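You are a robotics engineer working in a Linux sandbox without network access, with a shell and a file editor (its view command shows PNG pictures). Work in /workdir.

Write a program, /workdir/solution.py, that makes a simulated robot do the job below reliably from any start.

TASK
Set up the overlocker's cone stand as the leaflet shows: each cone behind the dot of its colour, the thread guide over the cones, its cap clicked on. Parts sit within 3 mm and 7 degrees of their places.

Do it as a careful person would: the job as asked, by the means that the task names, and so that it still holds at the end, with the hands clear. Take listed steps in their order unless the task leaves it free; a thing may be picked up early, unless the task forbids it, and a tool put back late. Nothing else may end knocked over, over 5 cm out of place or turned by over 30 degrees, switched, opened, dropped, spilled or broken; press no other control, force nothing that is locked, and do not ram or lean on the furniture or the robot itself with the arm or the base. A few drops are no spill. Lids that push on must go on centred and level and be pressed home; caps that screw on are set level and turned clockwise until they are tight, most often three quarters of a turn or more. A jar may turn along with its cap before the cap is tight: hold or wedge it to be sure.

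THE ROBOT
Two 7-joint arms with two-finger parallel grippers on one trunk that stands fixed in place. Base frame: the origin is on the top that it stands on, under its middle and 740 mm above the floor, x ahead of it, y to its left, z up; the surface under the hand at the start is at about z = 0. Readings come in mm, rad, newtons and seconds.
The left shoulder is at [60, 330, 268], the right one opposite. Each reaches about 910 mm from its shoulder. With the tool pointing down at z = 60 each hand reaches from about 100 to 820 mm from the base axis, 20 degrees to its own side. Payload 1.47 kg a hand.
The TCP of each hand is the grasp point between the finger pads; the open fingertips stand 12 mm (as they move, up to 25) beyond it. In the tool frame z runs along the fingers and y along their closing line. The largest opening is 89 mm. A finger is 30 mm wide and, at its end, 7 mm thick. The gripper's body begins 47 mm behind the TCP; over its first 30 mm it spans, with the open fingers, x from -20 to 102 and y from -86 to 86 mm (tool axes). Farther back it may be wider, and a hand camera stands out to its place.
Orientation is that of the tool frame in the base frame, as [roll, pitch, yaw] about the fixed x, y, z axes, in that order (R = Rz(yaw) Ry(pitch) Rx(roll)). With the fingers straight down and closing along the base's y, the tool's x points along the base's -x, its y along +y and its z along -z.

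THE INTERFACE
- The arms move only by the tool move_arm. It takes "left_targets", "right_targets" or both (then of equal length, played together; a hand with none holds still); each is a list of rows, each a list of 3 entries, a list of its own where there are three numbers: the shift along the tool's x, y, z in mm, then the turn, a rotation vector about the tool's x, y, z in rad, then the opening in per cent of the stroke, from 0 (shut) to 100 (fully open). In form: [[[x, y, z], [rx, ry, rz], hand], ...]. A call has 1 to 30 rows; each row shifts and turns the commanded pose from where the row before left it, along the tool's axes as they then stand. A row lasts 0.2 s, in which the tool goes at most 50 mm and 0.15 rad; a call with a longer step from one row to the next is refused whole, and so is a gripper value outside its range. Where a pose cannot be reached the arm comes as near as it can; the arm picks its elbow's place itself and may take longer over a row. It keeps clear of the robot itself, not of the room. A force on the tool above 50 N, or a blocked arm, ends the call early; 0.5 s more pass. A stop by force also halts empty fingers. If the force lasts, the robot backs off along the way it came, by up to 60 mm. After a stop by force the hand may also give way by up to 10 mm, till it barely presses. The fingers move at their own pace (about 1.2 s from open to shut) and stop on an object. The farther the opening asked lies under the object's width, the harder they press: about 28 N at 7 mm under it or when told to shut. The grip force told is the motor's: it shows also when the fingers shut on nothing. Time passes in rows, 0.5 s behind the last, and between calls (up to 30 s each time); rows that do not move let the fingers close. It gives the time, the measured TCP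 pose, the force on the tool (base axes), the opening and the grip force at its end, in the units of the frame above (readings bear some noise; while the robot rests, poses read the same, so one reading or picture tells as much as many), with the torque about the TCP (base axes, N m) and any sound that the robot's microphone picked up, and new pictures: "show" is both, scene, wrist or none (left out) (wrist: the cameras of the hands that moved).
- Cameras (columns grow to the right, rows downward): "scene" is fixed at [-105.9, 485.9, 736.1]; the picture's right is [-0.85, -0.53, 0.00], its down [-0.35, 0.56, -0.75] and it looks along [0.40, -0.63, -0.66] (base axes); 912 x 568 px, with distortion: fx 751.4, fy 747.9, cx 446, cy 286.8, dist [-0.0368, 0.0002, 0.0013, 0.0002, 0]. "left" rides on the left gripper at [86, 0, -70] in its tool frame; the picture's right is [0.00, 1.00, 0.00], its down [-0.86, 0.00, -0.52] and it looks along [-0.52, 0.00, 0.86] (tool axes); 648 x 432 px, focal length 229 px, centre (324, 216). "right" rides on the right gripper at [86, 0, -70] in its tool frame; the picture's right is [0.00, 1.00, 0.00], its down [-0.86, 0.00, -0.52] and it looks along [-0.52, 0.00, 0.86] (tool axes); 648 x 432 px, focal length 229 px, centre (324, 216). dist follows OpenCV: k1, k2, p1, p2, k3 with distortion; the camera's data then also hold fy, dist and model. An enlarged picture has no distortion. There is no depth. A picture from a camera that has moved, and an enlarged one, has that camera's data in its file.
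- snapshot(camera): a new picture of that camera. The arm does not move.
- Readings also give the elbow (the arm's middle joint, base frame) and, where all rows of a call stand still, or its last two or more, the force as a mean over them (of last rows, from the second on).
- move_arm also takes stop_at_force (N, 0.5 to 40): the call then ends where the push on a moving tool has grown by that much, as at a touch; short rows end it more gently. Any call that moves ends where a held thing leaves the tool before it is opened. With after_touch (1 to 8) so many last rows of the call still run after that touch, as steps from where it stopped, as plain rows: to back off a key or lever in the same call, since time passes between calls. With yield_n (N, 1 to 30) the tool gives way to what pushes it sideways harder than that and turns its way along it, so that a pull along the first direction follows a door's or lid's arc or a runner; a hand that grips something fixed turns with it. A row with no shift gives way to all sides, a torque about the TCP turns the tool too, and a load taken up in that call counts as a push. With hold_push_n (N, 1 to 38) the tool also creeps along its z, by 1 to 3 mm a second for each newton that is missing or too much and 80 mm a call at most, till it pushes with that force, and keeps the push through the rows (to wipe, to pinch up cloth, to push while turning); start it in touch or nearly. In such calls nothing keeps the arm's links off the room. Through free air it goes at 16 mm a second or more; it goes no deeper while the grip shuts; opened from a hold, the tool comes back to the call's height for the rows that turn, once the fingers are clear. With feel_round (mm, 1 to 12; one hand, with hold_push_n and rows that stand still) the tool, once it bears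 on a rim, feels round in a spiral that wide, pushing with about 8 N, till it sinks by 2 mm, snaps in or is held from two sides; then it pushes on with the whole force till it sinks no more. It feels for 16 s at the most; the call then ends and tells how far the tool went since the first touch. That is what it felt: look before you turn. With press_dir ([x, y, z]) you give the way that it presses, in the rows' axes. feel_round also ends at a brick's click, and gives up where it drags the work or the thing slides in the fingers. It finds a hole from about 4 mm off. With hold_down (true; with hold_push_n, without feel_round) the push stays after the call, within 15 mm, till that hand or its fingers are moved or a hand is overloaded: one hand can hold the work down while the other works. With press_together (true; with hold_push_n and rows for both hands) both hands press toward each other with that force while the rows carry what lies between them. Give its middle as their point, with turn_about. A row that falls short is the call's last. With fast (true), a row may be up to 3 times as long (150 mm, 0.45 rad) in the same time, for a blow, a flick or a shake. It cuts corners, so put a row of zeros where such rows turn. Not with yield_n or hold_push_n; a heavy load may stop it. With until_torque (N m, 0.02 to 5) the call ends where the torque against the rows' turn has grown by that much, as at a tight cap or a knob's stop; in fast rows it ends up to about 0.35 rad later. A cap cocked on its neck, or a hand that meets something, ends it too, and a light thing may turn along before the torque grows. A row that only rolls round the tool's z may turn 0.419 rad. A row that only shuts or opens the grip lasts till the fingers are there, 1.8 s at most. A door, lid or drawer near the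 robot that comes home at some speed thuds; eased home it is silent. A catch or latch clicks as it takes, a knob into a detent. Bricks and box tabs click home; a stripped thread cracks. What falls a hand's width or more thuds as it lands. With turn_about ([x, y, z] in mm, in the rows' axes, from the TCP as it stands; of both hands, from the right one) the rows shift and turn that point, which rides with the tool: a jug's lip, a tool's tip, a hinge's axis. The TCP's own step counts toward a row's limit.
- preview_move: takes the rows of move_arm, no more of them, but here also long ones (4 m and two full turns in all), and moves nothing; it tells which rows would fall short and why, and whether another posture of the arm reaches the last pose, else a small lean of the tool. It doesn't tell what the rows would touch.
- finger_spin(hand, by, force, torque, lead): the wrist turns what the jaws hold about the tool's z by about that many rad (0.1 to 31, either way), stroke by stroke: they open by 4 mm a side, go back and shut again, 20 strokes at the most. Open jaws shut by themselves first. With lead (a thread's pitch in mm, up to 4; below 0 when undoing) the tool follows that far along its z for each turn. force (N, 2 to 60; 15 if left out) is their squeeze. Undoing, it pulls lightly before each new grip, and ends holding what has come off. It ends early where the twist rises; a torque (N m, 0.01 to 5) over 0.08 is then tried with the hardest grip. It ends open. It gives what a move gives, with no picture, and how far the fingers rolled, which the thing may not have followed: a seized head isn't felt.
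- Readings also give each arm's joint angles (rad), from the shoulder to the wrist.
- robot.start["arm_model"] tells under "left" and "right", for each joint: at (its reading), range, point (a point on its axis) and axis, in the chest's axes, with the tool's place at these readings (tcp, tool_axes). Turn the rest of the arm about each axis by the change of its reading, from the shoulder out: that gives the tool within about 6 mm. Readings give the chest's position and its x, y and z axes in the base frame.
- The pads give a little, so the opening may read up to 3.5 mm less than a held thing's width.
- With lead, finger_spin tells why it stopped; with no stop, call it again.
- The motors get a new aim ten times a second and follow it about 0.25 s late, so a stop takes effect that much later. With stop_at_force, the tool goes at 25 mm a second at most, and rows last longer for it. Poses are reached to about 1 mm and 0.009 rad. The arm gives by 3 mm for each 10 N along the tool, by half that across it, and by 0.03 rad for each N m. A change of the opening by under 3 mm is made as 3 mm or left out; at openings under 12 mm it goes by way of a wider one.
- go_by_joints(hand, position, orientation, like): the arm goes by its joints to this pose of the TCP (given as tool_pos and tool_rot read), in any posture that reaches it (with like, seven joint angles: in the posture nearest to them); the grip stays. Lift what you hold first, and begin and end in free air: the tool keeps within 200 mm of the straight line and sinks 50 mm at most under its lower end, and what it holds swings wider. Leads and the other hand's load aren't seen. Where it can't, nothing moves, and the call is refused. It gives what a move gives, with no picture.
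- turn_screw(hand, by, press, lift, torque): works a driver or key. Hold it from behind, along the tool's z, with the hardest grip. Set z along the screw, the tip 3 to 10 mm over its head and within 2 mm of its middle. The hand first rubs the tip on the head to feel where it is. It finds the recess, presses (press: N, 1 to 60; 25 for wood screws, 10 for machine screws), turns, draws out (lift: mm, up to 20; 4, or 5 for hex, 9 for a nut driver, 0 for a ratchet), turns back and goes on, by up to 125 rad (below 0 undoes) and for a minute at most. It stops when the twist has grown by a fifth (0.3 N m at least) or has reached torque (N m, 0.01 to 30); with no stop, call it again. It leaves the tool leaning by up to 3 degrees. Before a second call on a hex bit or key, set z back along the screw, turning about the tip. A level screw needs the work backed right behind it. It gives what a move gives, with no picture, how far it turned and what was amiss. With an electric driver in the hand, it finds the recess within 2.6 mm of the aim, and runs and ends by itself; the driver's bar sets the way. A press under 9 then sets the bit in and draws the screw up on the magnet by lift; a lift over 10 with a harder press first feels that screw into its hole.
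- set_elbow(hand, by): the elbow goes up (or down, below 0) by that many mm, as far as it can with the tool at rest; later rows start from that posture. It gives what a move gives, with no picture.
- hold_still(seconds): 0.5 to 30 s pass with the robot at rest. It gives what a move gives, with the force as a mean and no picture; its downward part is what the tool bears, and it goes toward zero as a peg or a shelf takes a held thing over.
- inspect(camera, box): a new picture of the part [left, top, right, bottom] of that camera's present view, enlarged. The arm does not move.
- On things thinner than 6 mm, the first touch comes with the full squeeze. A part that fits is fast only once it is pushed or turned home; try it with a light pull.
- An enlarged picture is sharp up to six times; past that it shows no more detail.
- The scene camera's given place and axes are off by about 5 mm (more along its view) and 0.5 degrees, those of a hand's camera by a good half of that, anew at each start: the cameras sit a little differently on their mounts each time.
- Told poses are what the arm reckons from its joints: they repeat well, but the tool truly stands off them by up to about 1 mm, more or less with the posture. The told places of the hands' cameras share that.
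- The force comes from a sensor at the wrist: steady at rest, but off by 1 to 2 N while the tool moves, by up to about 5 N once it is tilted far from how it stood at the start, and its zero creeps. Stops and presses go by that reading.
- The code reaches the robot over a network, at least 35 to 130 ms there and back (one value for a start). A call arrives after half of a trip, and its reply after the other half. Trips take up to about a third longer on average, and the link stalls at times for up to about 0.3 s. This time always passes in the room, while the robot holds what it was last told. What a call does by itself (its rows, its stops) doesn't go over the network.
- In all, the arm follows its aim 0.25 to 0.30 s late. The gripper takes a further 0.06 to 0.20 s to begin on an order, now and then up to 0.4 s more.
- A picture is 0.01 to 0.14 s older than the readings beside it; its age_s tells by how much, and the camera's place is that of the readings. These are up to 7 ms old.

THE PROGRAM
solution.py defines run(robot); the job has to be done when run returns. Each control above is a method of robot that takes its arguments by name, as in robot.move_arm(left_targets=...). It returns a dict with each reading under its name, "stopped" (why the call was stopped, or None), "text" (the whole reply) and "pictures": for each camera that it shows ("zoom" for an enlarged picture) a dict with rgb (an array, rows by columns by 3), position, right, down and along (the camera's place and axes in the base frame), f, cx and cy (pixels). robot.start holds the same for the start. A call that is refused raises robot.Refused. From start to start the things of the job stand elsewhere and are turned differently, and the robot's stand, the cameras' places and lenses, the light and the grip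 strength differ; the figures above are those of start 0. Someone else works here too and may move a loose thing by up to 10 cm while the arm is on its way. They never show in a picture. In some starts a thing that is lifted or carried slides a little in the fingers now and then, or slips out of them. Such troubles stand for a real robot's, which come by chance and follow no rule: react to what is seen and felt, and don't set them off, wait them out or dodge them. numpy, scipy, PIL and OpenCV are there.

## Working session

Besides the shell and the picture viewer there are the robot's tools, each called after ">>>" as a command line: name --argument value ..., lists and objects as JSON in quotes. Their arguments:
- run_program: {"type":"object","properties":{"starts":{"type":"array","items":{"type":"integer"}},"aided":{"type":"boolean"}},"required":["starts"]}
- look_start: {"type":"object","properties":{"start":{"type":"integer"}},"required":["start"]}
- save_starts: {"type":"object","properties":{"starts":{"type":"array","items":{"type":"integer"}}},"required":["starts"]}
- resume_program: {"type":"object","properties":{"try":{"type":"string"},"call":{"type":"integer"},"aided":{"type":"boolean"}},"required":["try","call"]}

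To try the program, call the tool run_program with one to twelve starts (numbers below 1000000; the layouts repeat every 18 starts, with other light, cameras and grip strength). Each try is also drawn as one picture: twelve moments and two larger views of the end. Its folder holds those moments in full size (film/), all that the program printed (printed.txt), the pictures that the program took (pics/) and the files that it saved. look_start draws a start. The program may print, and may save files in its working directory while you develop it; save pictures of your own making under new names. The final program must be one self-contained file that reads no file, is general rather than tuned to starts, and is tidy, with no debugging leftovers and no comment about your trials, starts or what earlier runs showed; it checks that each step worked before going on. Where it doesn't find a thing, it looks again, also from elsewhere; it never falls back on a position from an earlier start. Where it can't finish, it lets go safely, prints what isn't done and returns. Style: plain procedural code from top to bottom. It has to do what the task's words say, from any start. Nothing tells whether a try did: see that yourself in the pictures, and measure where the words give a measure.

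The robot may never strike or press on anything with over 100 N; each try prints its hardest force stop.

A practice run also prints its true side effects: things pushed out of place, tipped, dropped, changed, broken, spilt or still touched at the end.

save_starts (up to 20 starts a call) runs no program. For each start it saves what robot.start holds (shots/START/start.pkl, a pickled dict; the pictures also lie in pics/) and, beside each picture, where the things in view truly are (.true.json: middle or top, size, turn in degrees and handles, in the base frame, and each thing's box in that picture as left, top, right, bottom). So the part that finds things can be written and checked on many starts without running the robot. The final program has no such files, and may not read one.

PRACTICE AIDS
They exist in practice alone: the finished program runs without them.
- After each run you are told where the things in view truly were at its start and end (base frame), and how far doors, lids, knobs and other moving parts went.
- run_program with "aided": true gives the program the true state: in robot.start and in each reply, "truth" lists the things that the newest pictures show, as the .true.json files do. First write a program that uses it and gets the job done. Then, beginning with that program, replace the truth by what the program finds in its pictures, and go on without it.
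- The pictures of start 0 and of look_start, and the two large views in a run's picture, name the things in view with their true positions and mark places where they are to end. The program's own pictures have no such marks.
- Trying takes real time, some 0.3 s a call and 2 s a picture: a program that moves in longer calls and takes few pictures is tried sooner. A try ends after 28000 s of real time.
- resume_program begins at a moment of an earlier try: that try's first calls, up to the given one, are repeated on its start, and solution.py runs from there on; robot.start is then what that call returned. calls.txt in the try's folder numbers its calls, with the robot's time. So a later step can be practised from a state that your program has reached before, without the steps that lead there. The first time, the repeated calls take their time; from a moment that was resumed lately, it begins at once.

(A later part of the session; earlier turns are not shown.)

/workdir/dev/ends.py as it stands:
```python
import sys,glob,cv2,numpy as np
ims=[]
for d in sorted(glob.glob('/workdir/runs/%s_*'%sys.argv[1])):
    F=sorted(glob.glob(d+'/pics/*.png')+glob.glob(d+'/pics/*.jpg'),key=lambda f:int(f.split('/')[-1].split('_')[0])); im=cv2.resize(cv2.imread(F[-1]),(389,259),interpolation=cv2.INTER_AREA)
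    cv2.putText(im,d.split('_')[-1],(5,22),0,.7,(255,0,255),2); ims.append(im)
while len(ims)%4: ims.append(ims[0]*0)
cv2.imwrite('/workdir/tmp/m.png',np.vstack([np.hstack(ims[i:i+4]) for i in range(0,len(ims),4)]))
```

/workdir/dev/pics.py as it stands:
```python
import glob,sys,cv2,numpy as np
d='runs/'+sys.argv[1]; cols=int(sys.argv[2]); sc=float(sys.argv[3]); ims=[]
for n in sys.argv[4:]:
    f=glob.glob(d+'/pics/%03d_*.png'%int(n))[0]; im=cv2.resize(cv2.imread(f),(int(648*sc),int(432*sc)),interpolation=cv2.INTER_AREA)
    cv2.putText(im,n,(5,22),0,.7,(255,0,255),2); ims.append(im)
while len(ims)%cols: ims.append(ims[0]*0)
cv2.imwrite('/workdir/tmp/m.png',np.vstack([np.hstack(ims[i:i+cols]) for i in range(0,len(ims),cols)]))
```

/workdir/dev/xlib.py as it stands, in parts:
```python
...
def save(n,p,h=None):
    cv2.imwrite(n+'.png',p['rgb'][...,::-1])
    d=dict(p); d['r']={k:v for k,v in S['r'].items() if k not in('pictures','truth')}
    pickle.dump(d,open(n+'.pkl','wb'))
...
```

View /workdir/tmp/m.png

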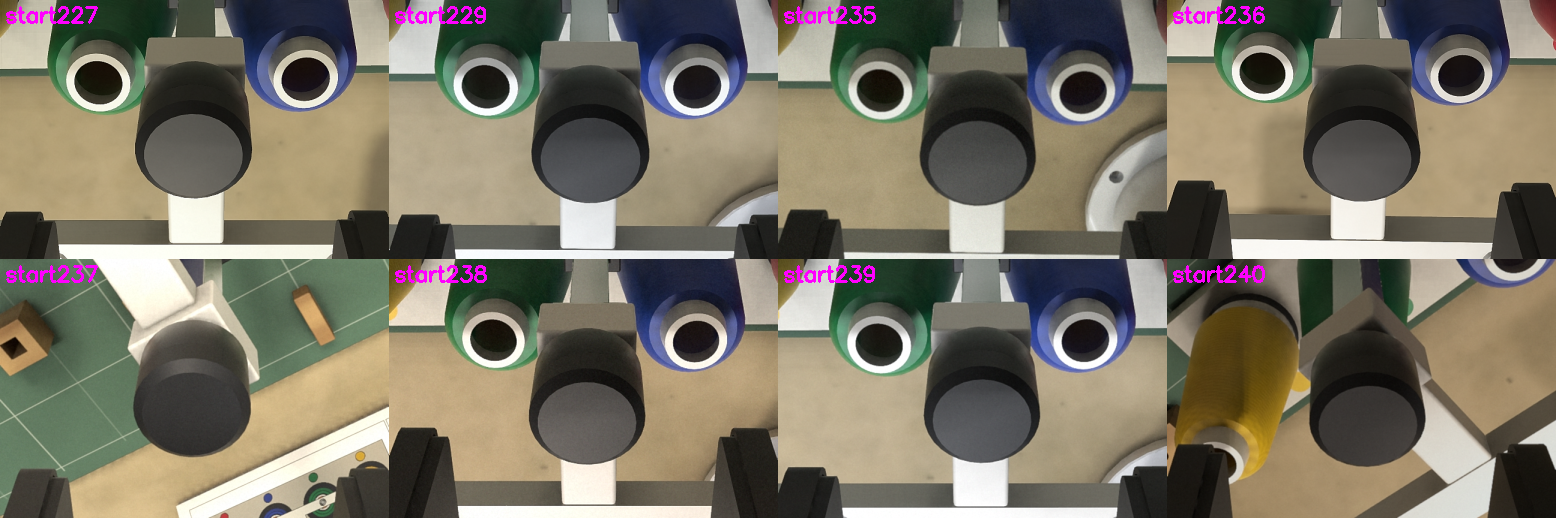

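>>> run_program --starts '[241,242,243,244]'

```text
start 241: the program ran to its end; ended at 929 s after 673 calls; force stops 0; side effects: none; picture: runs/050_start241/film.png
truly, at the start (base frame, mm): spool pin middle [232.0, 173.0, 59.0], turned -90.0 degrees; felt cushion middle [178.0, -425.0, 11.0], turned -58.0 degrees; cone holder middle [332.0, -415.0, 28.0], turned -90.0 degrees; yellow overlock cone middle [422.0, 45.0, 65.0], turned -90.0 degrees; spool pin middle [232.0, 121.0, 59.0], turned -90.0 degrees; felt cushion middle [146.0, -518.0, 5.0], turned -70.0 degrees; cone holder middle [321.0, -572.0, 28.0], turned -46.0 degrees; green overlock cone middle [322.0, 145.0, 65.0], turned -90.0 degrees; spool pin middle [232.0, 69.0, 59.0], turned -90.0 degrees; felt cushion middle [176.0, -621.0, 11.0], turned 134.0 degrees; cone holder middle [424.0, -415.0, 28.0], turned -90.0 degrees; blue overlock cone middle [420.0, 125.0, 65.0], turned -94.0 degrees; spool pin middle [232.0, 17.0, 59.0], turned -90.0 degrees; felt cushion middle [325.0, -489.0, 14.0], turned -156.0 degrees; cone holder middle [466.0, -546.0, 28.0], turned 105.0 degrees; red overlock cone middle [322.0, 45.0, 65.0], turned -90.0 degrees
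truly, at the end (base frame, mm): spool pin middle [257.0, -162.0, 63.0], turned -87.0 degrees; felt cushion middle [257.0, -314.0, 36.0], turned -117.0 degrees; cone holder middle [258.0, -313.0, 60.0], turned -90.0 degrees; spool pin middle [257.0, -86.0, 63.0], turned -167.0 degrees; felt cushion middle [257.0, -238.0, 36.0], turned -87.0 degrees; cone holder middle [258.0, -86.0, 60.0], turned 13.0 degrees; spool pin middle [257.0, -238.0, 63.0], turned 120.0 degrees; felt cushion middle [257.0, -162.0, 36.0], turned -66.0 degrees; cone holder middle [258.0, -238.0, 60.0], turned -140.0 degrees; blue overlock cone middle [258.0, -239.0, 97.0], turned -124.0 degrees; spool pin middle [257.0, -314.0, 63.0], turned -115.0 degrees; felt cushion middle [257.0, -86.0, 36.0], turned 42.0 degrees; red overlock cone middle [257.0, -313.0, 97.0], turned 150.0 degrees; thick mast middle [306.0, -200.0, 100.0], turned 180.0 degrees; thin mast middle [302.0, -200.0, 212.0], turned -90.0 degrees; thread guide middle [277.0, -199.0, 250.0], turned -90.0 degrees
The cone stand is set up.

start 242: the program ran to its end; ended at 850 s after 620 calls; force stops 0; side effects: none; picture: runs/050_start242/film.png
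truly, at the start (base frame, mm): spool pin middle [232.0, 173.0, 59.0], turned -90.0 degrees; felt cushion middle [212.0, -398.0, 14.0], turned 100.0 degrees; cone holder middle [332.0, -415.0, 28.0], turned -90.0 degrees; yellow overlock cone middle [426.0, 68.0, 65.0], turned 77.0 degrees; spool pin middle [232.0, 121.0, 59.0], turned -90.0 degrees; felt cushion middle [210.0, -503.0, 14.0], turned -120.0 degrees; cone holder middle [348.0, -584.0, 28.0], turned 98.0 degrees; green overlock cone middle [322.0, 145.0, 65.0], turned -90.0 degrees; spool pin middle [232.0, 69.0, 59.0], turned -90.0 degrees; felt cushion middle [15.0, -567.0, 5.0], turned -146.0 degrees; cone holder middle [417.0, -378.0, 28.0], turned -61.0 degrees; blue overlock cone middle [422.0, 145.0, 65.0], turned -90.0 degrees; spool pin middle [232.0, 17.0, 59.0], turned -90.0 degrees; felt cushion middle [327.0, -489.0, 14.0], turned 48.0 degrees; cone holder middle [487.0, -519.0, 24.0], turned -23.0 degrees; red overlock cone middle [322.0, 45.0, 65.0], turned -90.0 degrees
truly, at the end (base frame, mm): spool pin middle [257.0, -86.0, 63.0], turned -90.0 degrees; felt cushion middle [257.0, -314.0, 36.0], turned 121.0 degrees; cone holder middle [257.0, -238.0, 60.0], turned -90.0 degrees; yellow overlock cone middle [257.0, -85.0, 97.0], turned 87.0 degrees; spool pin middle [257.0, -162.0, 63.0], turned -100.0 degrees; felt cushion middle [257.0, -238.0, 36.0], turned -162.0 degrees; cone holder middle [257.0, -86.0, 60.0], turned -142.0 degrees; green overlock cone middle [257.0, -163.0, 97.0], turned -130.0 degrees; spool pin middle [257.0, -238.0, 63.0], turned 119.0 degrees; felt cushion middle [257.0, -162.0, 36.0], turned 33.0 degrees; cone holder middle [257.0, -314.0, 60.0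], turned -101.0 degrees; blue overlock cone middle [257.0, -239.0, 97.0], turned -120.0 degrees; spool pin middle [257.0, -314.0, 63.0], turned -120.0 degrees; felt cushion middle [257.0, -86.0, 36.0], turned -111.0 degrees; red overlock cone middle [257.0, -315.0, 97.0], turned 149.0 degrees; thick mast middle [306.0, -200.0, 100.0], turned 180.0 degrees
The cone stand is set up.

start 243: the program ran to its end; ended at 847 s after 615 calls; force stops 0; side effects: none; picture: runs/050_start243/film.png
truly, at the start (base frame, mm): spool pin middle [232.0, 173.0, 59.0], turned -90.0 degrees; felt cushion middle [196.0, -405.0, 14.0], turned 7.0 degrees; cone holder middle [332.0, -415.0, 28.0], turned -90.0 degrees; yellow overlock cone middle [422.0, 45.0, 65.0], turned -90.0 degrees; spool pin middle [232.0, 121.0, 59.0], turned -90.0 degrees; felt cushion middle [123.0, -505.0, 5.0], turned 25.0 degrees; cone holder middle [406.0, -510.0, 28.0], turned -102.0 degrees; green overlock cone middle [322.0, 145.0, 65.0], turned -90.0 degrees; spool pin middle [232.0, 69.0, 59.0], turned -90.0 degrees; felt cushion middle [85.0, -599.0, 5.0], turned 44.0 degrees; cone holder middle [403.0, -375.0, 28.0], turned -5.0 degrees; blue overlock cone middle [422.0, 145.0, 65.0], turned -90.0 degrees; spool pin middle [232.0, 17.0, 59.0], turned -90.0 degrees; felt cushion middle [319.0, -634.0, 13.0], turned 118.0 degrees; cone holder middle [467.0, -592.0, 28.0], turned 10.0 degrees; red overlock cone middle [322.0, 45.0, 65.0], turned -90.0 degrees
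truly, at the end (base frame, mm): spool pin middle [257.0, -162.0, 63.0], turned -89.0 degrees; felt cushion middle [257.0, -314.0, 36.0], turned 25.0 degrees; cone holder middle [258.0, -238.0, 60.0], turned -90.0 degrees; yellow overlock cone middle [257.0, -86.0, 97.0], turned -80.0 degrees; spool pin middle [257.0, -86.0, 63.0], turned -160.0 degrees; felt cushion middle [258.0, -238.0, 36.0], turned -133.0 degrees; cone holder middle [258.0, -86.0, 60.0], turned -82.0 degrees; green overlock cone middle [257.0, -163.0, 97.0], turned -140.0 degrees; spool pin middle [257.0, -238.0, 63.0], turned 120.0 degrees; felt cushion middle [257.0, -86.0, 36.0], turned -110.0 degrees; cone holder middle [257.0, -314.0, 60.0], turned -35.0 degrees; blue overlock cone middle [257.0, -238.0, 97.0], turned -40.0 degrees; spool pin middle [257.0, -314.0, 63.0], turned -120.0 degrees; felt cushion middle [257.0, -162.0, 36.0], turned 178.0 degrees; red overlock cone middle [258.0, -314.0, 97.0], turned 150.0 degrees; thick mast middle [306.0, -200.0, 100.0], turned 180.0 degrees
The cone stand is set up.

start 244: the program ran to its end; ended at 1015 s after 702 calls; force stops 0; side effects: none; picture: runs/050_start244/film.png
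truly, at the start (base frame, mm): spool pin middle [232.0, 173.0, 59.0], turned -90.0 degrees; felt cushion middle [205.0, -431.0, 14.0], turned 176.0 degrees; cone holder middle [332.0, -415.0, 28.0], turned -90.0 degrees; yellow overlock cone middle [422.0, 45.0, 65.0], turned -90.0 degrees; spool pin middle [232.0, 121.0, 59.0], turned -90.0 degrees; felt cushion middle [136.0, -597.0, 5.0], turned -119.0 degrees; cone holder middle [486.0, -595.0, 25.0], turned -20.0 degrees; green overlock cone middle [331.0, 144.0, 65.0], turned 0.0 degrees; spool pin middle [232.0, 69.0, 59.0], turned -90.0 degrees; cone holder middle [410.0, -436.0, 28.0], turned -64.0 degrees; blue overlock cone middle [407.0, 121.0, 65.0], turned 178.0 degrees; spool pin middle [232.0, 17.0, 59.0], turned -90.0 degrees; felt cushion middle [336.0, -640.0, 12.0], turned -145.0 degrees; cone holder middle [326.0, -490.0, 28.0], turned 168.0 degrees; red overlock cone middle [322.0, 45.0, 65.0], turned -90.0 degrees; thick mast middle [407.0, -35.0, 92.0], turned -90.0 degrees
truly, at the end (base frame, mm): spool pin middle [257.0, -86.0, 63.0], turned -85.0 degrees; felt cushion middle [257.0, -237.0, 36.0], turned 154.0 degrees; cone holder middle [258.0, -238.0, 60.0], turned -89.0 degrees; yellow overlock cone middle [257.0, -86.0, 97.0], turned -80.0 degrees; spool pin middle [257.0, -162.0, 63.0], turned -88.0 degrees; felt cushion middle [258.0, -86.0, 36.0], turned 56.0 degrees; green overlock cone middle [257.0, -163.0, 97.0], turned -42.0 degrees; spool pin middle [257.0, -238.0, 63.0], turned 110.0 degrees; felt cushion middle [257.0, -313.0, 36.0], turned 2.0 degrees; cone holder middle [258.0, -161.0, 60.0], turned 76.0 degrees; blue overlock cone middle [257.0, -238.0, 97.0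], turned 151.0 degrees; spool pin middle [257.0, -314.0, 63.0], turned -120.0 degrees; felt cushion middle [257.0, -162.0, 36.0], turned 65.0 degrees; cone holder middle [257.0, -86.0, 60.0], turned -23.0 degrees; red overlock cone middle [258.0, -314.0, 97.0], turned 162.0 degrees; thick mast middle [306.0, -200.0, 100.0], turned -180.0 degrees
holder 1: the fingers did not close on it as they should
cone 1: it slipped out of the fingers
The cone stand is set up.
```

```bash
cd /workdir; export OMP_NUM_THREADS=1 OPENBLAS_NUM_THREADS=1; python3 dev/ends.py 050; cmp solution.py runs/050_start244/solution.py && echo same; python3 - <<'E'
from PIL import Image, ImageDraw
import glob
fs=sorted(glob.glob('runs/050_start*/film.png'))
a=Image.open('tmp/m.png').convert('RGB')
W=Image.new('RGB',(1600,1000+0))
for i,f in enumerate(fs):
    im=Image.open(f).convert('RGB').crop((0,600,1280,1000)).resize((800,250))
    ImageDraw.Draw(im).text((5,5),f.split('/')[1],fill=(255,0,255))
    W.paste(im,((i%2)*800,(i//2)*250))
W.paste(a,(0,500))
W.crop((0,0,1600,500+a.height)).save('tmp/m2.png')
E
sed -n 1,21p solution.py; cat runs/049_start2{35,36,37,38,39,40}/printed.txt runs/050_*/printed.txt | grep -v "is set up"
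```

```text
same
"""Sets up the overlocker's cone stand in the order of its leaflet.

Every part goes through the same round: find it with a hand camera, measure it from close by,
take it, measure it in the fingers, measure its seat, ease it in by feel, and look at the result.
Lengths are in mm and angles in rad. A pose is a 4 x 4 matrix in the base frame; a part's own
frame has its origin in the middle of its foot and z along its axis.
"""
from itertools import permutations, product
from types import SimpleNamespace

import cv2
import numpy as np
from scipy.optimize import least_squares
from scipy.spatial import ConvexHull, KDTree
from scipy.spatial.transform import Rotation


class Mishap(Exception):
    """A move or a check went wrong; the step is taken up again from a fresh look."""


holder 4: it slipped out of the fingers
holder 1: the fingers did not close on it as they should
cone 1: it slipped out of the fingers
```

View /workdir/tmp/m2.png

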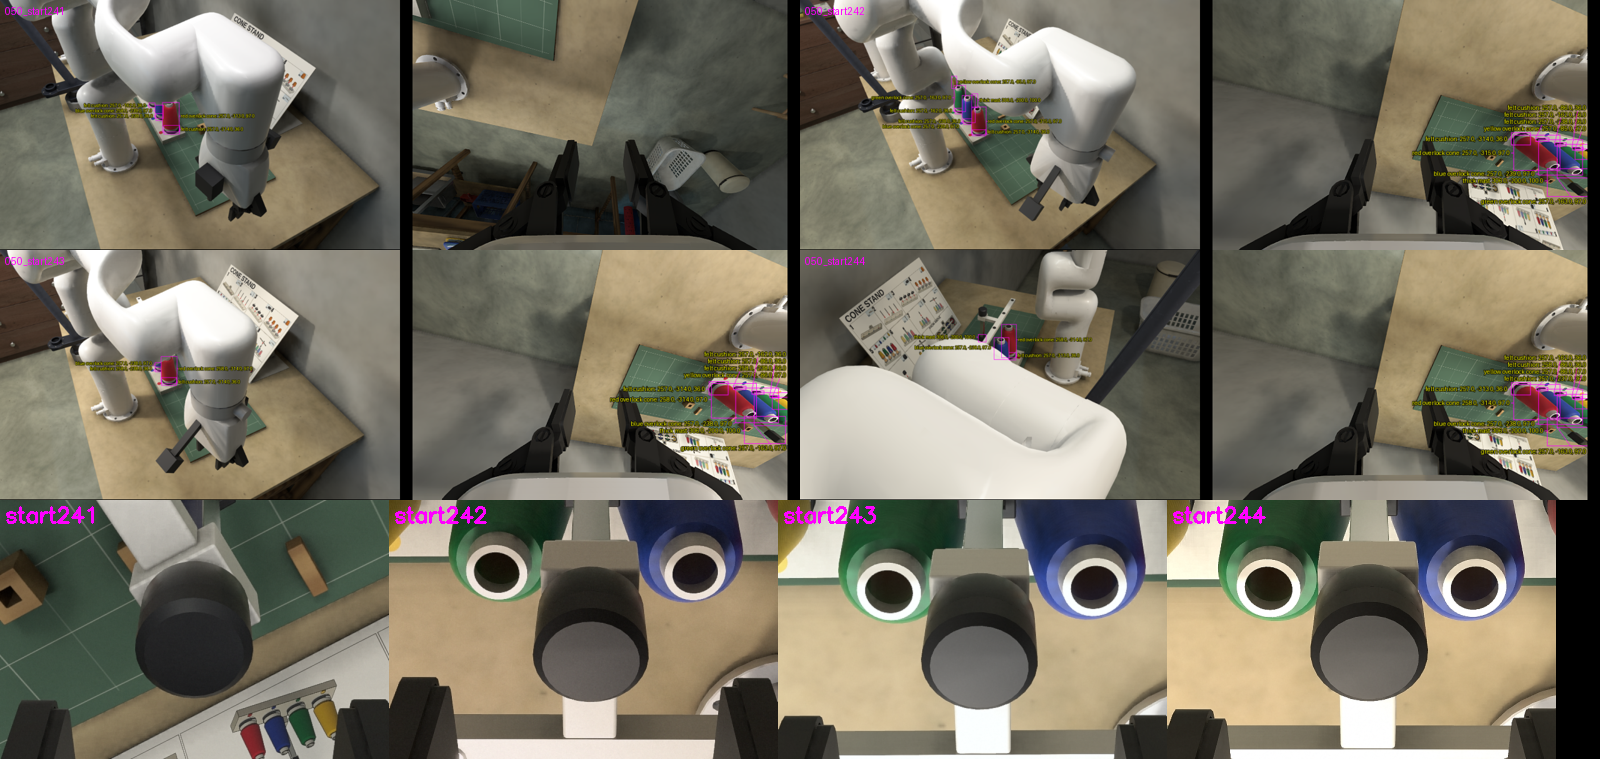

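```bash
cd /workdir; export OMP_NUM_THREADS=1; N=$(ls runs/050_start241/pics/*.png | sed 's/.*\///;s/_.*//' | sort -n | uniq | tail -16 | tr '\n' ' '); python3 dev/pics.py 050_start241 4 0.6 $N
```

```text
(no output)
```

View /workdir/tmp/m.png

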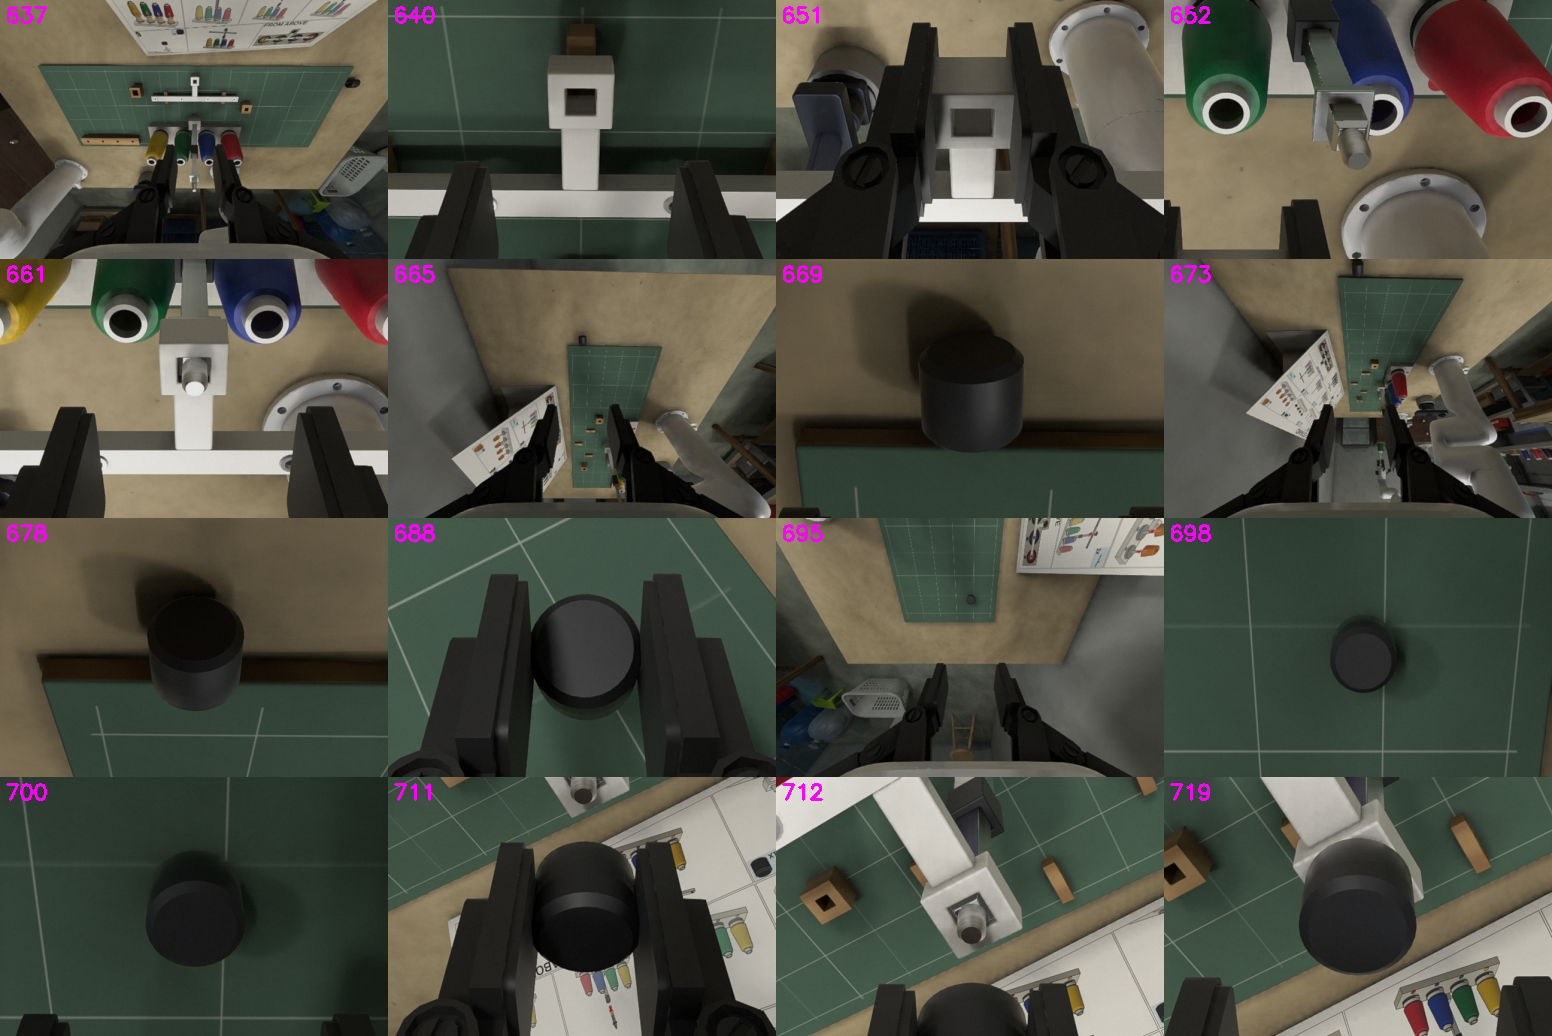

